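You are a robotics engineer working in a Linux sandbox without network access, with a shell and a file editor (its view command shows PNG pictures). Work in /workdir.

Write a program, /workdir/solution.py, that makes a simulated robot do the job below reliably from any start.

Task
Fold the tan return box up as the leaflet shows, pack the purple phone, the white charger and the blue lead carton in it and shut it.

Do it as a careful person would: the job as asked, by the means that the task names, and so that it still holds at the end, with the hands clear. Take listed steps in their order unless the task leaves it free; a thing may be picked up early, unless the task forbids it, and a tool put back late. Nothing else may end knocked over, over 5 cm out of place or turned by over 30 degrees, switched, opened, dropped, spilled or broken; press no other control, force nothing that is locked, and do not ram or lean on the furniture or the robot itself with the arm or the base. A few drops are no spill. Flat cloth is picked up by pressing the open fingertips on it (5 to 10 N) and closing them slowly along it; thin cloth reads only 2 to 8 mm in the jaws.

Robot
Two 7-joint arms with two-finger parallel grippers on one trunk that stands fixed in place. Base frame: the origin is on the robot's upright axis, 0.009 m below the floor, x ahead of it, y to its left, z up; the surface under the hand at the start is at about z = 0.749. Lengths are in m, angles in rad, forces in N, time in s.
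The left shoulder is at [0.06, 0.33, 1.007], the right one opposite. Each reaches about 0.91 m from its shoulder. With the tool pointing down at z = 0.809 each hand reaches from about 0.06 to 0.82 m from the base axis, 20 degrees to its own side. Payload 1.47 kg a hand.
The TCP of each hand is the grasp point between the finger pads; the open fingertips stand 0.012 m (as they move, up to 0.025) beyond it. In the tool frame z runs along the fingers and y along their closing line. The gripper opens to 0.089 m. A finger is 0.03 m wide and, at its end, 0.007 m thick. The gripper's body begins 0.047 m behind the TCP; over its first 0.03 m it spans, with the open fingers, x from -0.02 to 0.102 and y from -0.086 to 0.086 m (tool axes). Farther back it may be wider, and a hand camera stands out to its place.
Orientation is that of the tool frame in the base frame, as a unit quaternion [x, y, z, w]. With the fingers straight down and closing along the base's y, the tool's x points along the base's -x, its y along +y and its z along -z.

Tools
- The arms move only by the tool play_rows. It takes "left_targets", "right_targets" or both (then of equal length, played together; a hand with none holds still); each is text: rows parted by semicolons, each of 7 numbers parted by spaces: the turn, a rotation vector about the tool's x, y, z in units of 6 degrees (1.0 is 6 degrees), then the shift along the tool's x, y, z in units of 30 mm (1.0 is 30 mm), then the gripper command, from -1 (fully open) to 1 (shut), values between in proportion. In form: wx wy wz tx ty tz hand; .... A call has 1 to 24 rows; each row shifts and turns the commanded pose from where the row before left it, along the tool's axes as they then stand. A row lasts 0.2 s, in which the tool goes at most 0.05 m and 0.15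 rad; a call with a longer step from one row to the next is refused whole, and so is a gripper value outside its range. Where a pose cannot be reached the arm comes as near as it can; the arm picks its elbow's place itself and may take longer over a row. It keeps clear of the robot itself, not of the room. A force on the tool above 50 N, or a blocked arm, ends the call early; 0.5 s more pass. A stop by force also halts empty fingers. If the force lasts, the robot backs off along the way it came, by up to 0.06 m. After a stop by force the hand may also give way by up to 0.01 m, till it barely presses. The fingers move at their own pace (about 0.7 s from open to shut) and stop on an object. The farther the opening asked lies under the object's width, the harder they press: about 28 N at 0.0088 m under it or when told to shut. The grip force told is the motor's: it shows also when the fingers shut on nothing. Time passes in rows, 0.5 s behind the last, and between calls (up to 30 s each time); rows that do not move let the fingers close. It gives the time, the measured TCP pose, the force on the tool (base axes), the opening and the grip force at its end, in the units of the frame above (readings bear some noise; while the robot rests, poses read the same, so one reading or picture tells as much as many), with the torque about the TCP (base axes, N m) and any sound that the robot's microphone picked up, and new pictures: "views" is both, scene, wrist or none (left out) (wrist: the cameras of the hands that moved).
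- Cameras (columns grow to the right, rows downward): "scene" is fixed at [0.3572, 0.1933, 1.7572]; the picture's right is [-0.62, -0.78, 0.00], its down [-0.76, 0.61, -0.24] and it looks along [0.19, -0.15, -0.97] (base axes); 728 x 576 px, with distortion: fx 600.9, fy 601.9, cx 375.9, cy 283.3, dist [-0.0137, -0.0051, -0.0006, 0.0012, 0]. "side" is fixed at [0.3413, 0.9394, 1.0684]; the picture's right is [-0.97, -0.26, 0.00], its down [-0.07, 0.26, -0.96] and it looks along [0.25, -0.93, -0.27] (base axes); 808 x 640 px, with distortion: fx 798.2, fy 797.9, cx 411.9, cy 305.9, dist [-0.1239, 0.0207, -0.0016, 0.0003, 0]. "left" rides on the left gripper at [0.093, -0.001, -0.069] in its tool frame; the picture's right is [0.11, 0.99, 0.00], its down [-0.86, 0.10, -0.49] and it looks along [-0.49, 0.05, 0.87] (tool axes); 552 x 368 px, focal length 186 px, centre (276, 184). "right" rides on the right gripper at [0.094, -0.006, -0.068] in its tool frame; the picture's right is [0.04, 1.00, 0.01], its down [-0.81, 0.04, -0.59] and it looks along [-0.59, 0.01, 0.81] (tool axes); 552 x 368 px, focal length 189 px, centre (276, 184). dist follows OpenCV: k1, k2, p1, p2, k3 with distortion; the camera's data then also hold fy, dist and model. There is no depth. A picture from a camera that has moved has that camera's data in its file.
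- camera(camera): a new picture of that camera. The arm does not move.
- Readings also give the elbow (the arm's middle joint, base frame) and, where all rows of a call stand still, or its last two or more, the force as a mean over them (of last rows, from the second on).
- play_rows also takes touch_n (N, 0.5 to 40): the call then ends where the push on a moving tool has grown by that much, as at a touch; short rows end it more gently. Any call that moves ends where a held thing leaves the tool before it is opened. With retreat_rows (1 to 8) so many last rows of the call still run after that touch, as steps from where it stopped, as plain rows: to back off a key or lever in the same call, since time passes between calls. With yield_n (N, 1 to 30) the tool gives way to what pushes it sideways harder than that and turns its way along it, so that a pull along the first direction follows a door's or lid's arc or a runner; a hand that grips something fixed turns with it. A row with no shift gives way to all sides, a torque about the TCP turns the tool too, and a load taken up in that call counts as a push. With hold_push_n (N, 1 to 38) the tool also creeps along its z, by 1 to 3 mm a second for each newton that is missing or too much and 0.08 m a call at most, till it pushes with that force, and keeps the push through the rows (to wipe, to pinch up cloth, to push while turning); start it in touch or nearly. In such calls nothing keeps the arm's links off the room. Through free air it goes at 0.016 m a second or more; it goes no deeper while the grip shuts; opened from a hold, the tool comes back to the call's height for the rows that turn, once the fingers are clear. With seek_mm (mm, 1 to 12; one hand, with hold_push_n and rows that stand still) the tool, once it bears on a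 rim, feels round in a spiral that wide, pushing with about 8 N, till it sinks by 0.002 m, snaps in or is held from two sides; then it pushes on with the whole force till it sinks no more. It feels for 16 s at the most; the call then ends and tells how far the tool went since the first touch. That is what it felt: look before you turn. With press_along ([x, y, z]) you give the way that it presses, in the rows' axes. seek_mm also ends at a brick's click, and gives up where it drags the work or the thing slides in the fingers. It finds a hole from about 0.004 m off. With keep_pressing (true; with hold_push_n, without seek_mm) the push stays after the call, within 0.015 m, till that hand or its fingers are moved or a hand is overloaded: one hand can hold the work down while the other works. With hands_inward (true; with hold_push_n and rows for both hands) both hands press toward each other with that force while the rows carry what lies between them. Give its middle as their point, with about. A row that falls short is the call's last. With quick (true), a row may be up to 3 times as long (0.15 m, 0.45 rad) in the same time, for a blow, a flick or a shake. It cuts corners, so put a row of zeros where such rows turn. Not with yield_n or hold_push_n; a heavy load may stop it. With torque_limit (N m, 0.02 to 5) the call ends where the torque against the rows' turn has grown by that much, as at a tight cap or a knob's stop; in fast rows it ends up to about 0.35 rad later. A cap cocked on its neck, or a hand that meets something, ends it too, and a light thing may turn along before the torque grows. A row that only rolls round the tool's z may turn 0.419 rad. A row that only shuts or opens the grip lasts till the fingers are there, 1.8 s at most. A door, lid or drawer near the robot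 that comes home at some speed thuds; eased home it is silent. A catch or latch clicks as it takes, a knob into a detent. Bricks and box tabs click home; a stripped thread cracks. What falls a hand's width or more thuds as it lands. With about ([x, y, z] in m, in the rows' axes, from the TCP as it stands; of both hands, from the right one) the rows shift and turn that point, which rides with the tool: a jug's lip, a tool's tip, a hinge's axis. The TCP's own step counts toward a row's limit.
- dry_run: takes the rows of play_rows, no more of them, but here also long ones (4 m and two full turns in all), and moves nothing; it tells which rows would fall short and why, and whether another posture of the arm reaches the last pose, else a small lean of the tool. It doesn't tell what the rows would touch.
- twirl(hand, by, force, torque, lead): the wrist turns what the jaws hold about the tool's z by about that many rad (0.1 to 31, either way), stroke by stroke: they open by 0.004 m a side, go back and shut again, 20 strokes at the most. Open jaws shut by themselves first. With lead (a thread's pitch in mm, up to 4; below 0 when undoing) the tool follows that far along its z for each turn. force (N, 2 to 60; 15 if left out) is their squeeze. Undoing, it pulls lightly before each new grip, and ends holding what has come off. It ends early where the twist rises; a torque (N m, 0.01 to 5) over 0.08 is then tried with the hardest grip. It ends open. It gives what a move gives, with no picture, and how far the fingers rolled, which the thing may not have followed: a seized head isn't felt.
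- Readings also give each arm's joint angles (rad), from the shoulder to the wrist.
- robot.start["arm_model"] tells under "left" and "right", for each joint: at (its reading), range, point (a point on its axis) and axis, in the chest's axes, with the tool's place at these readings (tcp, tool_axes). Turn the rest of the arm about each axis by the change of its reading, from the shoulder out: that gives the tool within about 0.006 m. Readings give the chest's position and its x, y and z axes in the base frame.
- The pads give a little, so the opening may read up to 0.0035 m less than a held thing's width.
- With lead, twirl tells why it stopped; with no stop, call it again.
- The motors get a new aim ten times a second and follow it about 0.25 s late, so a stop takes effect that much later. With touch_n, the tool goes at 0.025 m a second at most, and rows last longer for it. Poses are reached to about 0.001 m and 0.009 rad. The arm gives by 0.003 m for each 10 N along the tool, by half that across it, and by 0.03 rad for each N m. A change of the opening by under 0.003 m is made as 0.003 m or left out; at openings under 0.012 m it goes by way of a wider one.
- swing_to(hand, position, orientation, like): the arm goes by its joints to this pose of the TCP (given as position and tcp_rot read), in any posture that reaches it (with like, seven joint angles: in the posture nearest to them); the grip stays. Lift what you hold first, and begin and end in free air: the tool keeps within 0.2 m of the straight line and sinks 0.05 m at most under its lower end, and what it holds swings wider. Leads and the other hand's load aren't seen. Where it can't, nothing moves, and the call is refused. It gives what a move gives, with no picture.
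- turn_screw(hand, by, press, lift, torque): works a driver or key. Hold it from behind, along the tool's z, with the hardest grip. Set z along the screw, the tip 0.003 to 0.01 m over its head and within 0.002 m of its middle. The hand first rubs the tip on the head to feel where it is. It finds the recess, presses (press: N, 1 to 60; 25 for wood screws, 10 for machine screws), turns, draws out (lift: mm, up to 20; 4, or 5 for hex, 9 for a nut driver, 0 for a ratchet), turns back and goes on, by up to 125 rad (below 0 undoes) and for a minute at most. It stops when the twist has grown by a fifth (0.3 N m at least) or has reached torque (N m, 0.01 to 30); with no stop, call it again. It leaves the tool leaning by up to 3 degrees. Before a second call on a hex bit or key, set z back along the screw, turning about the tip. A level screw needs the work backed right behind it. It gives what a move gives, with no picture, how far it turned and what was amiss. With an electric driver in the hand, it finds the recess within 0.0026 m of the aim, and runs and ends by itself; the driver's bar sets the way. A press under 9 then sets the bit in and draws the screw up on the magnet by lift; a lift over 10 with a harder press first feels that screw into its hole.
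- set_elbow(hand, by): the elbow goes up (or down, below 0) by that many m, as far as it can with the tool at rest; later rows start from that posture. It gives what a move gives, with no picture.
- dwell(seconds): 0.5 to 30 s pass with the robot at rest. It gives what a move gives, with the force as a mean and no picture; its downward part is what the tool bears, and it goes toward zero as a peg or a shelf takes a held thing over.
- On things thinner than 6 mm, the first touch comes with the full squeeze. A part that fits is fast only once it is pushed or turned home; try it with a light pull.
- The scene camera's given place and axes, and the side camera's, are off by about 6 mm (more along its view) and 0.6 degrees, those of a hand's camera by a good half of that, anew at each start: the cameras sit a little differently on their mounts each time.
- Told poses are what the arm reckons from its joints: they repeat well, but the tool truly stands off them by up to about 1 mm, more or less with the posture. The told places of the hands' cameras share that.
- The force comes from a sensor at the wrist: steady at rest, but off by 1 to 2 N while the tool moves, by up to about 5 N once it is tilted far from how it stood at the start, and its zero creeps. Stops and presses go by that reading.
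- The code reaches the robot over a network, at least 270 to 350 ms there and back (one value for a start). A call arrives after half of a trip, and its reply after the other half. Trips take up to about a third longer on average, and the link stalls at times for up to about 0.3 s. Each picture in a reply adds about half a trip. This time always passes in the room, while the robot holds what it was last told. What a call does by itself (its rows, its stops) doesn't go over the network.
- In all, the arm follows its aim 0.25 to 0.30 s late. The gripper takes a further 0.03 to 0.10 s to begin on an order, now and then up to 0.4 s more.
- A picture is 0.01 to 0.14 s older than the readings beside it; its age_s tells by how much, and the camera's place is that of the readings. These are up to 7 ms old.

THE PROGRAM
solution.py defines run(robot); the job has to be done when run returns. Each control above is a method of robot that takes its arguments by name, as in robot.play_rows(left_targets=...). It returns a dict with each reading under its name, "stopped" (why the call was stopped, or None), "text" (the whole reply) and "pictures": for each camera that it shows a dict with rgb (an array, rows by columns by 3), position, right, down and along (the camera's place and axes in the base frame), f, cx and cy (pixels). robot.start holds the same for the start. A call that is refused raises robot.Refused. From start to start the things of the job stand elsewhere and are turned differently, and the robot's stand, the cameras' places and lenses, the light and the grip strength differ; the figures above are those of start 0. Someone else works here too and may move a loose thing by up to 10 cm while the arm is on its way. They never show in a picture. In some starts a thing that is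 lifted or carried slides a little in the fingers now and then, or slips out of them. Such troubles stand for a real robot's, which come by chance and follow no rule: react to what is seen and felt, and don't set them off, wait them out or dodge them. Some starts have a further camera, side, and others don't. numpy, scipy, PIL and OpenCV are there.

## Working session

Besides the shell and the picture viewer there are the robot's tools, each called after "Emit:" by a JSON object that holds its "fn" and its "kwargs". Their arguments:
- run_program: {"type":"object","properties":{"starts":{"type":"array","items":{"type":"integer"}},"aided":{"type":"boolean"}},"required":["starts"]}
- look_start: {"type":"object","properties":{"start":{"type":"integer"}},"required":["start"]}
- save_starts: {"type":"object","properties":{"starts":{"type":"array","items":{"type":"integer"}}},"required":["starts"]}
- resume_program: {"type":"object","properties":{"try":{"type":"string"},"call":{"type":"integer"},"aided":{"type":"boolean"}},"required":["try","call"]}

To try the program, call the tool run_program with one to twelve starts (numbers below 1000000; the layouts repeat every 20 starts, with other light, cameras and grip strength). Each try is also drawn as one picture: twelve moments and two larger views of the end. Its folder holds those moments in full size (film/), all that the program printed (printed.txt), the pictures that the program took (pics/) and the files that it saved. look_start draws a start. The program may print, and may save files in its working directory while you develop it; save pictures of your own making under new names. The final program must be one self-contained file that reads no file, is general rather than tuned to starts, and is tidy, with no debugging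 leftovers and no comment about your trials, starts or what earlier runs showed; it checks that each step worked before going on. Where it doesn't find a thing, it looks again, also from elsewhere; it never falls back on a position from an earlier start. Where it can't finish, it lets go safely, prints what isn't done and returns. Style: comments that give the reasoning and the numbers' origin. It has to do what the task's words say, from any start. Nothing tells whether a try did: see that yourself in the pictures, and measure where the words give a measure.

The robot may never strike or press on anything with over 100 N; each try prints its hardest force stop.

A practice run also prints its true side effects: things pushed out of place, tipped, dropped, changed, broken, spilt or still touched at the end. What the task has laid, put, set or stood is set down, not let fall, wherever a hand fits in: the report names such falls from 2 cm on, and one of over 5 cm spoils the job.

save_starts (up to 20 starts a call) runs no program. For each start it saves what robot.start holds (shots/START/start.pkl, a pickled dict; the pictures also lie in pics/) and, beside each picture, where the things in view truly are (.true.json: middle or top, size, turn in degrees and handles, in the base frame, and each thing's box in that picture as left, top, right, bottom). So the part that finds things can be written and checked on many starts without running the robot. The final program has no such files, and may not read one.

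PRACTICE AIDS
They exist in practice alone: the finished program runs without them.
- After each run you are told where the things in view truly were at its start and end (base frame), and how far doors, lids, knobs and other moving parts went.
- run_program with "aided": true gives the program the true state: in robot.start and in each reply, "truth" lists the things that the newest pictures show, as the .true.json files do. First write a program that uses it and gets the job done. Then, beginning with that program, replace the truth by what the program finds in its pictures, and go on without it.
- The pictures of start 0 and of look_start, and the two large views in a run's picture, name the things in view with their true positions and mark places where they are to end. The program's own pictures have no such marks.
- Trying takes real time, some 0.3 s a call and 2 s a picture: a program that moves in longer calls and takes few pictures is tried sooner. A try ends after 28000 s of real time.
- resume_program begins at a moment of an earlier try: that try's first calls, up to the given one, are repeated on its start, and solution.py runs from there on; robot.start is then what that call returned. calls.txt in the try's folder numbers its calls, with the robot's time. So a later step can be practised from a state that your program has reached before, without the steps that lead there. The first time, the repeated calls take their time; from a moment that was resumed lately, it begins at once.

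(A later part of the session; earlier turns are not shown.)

View /workdir/dev/ends102.png

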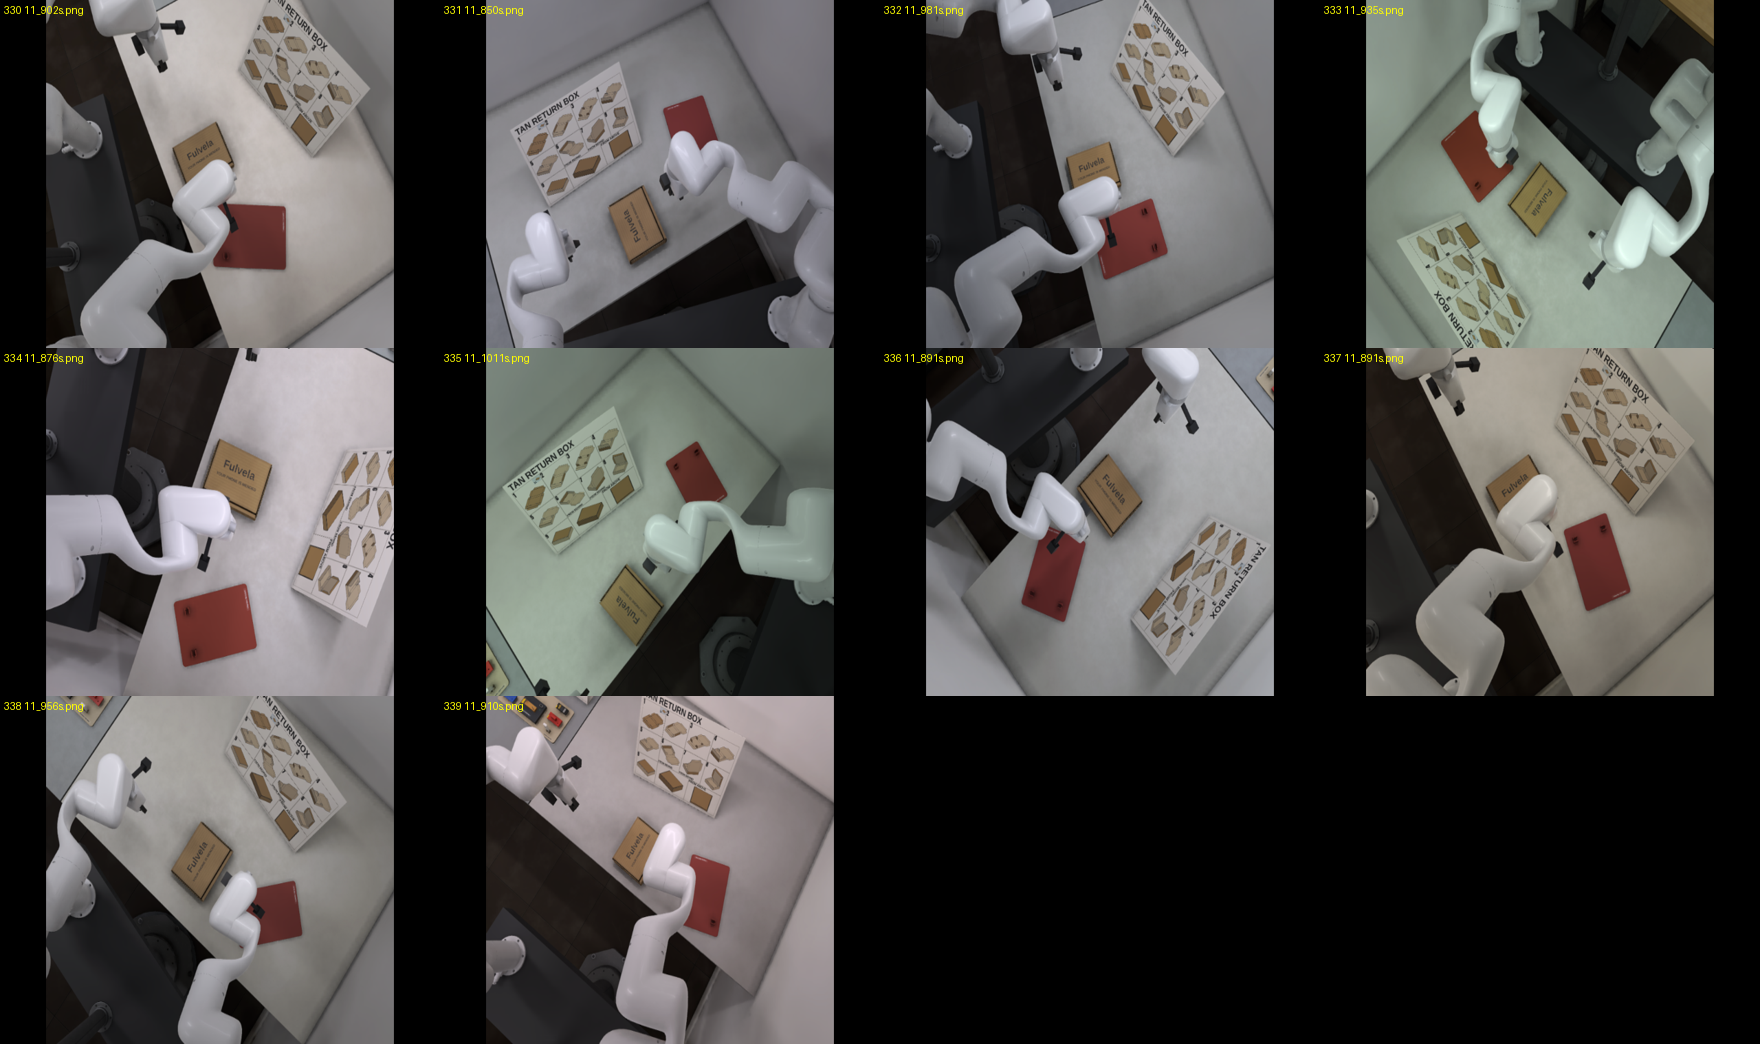

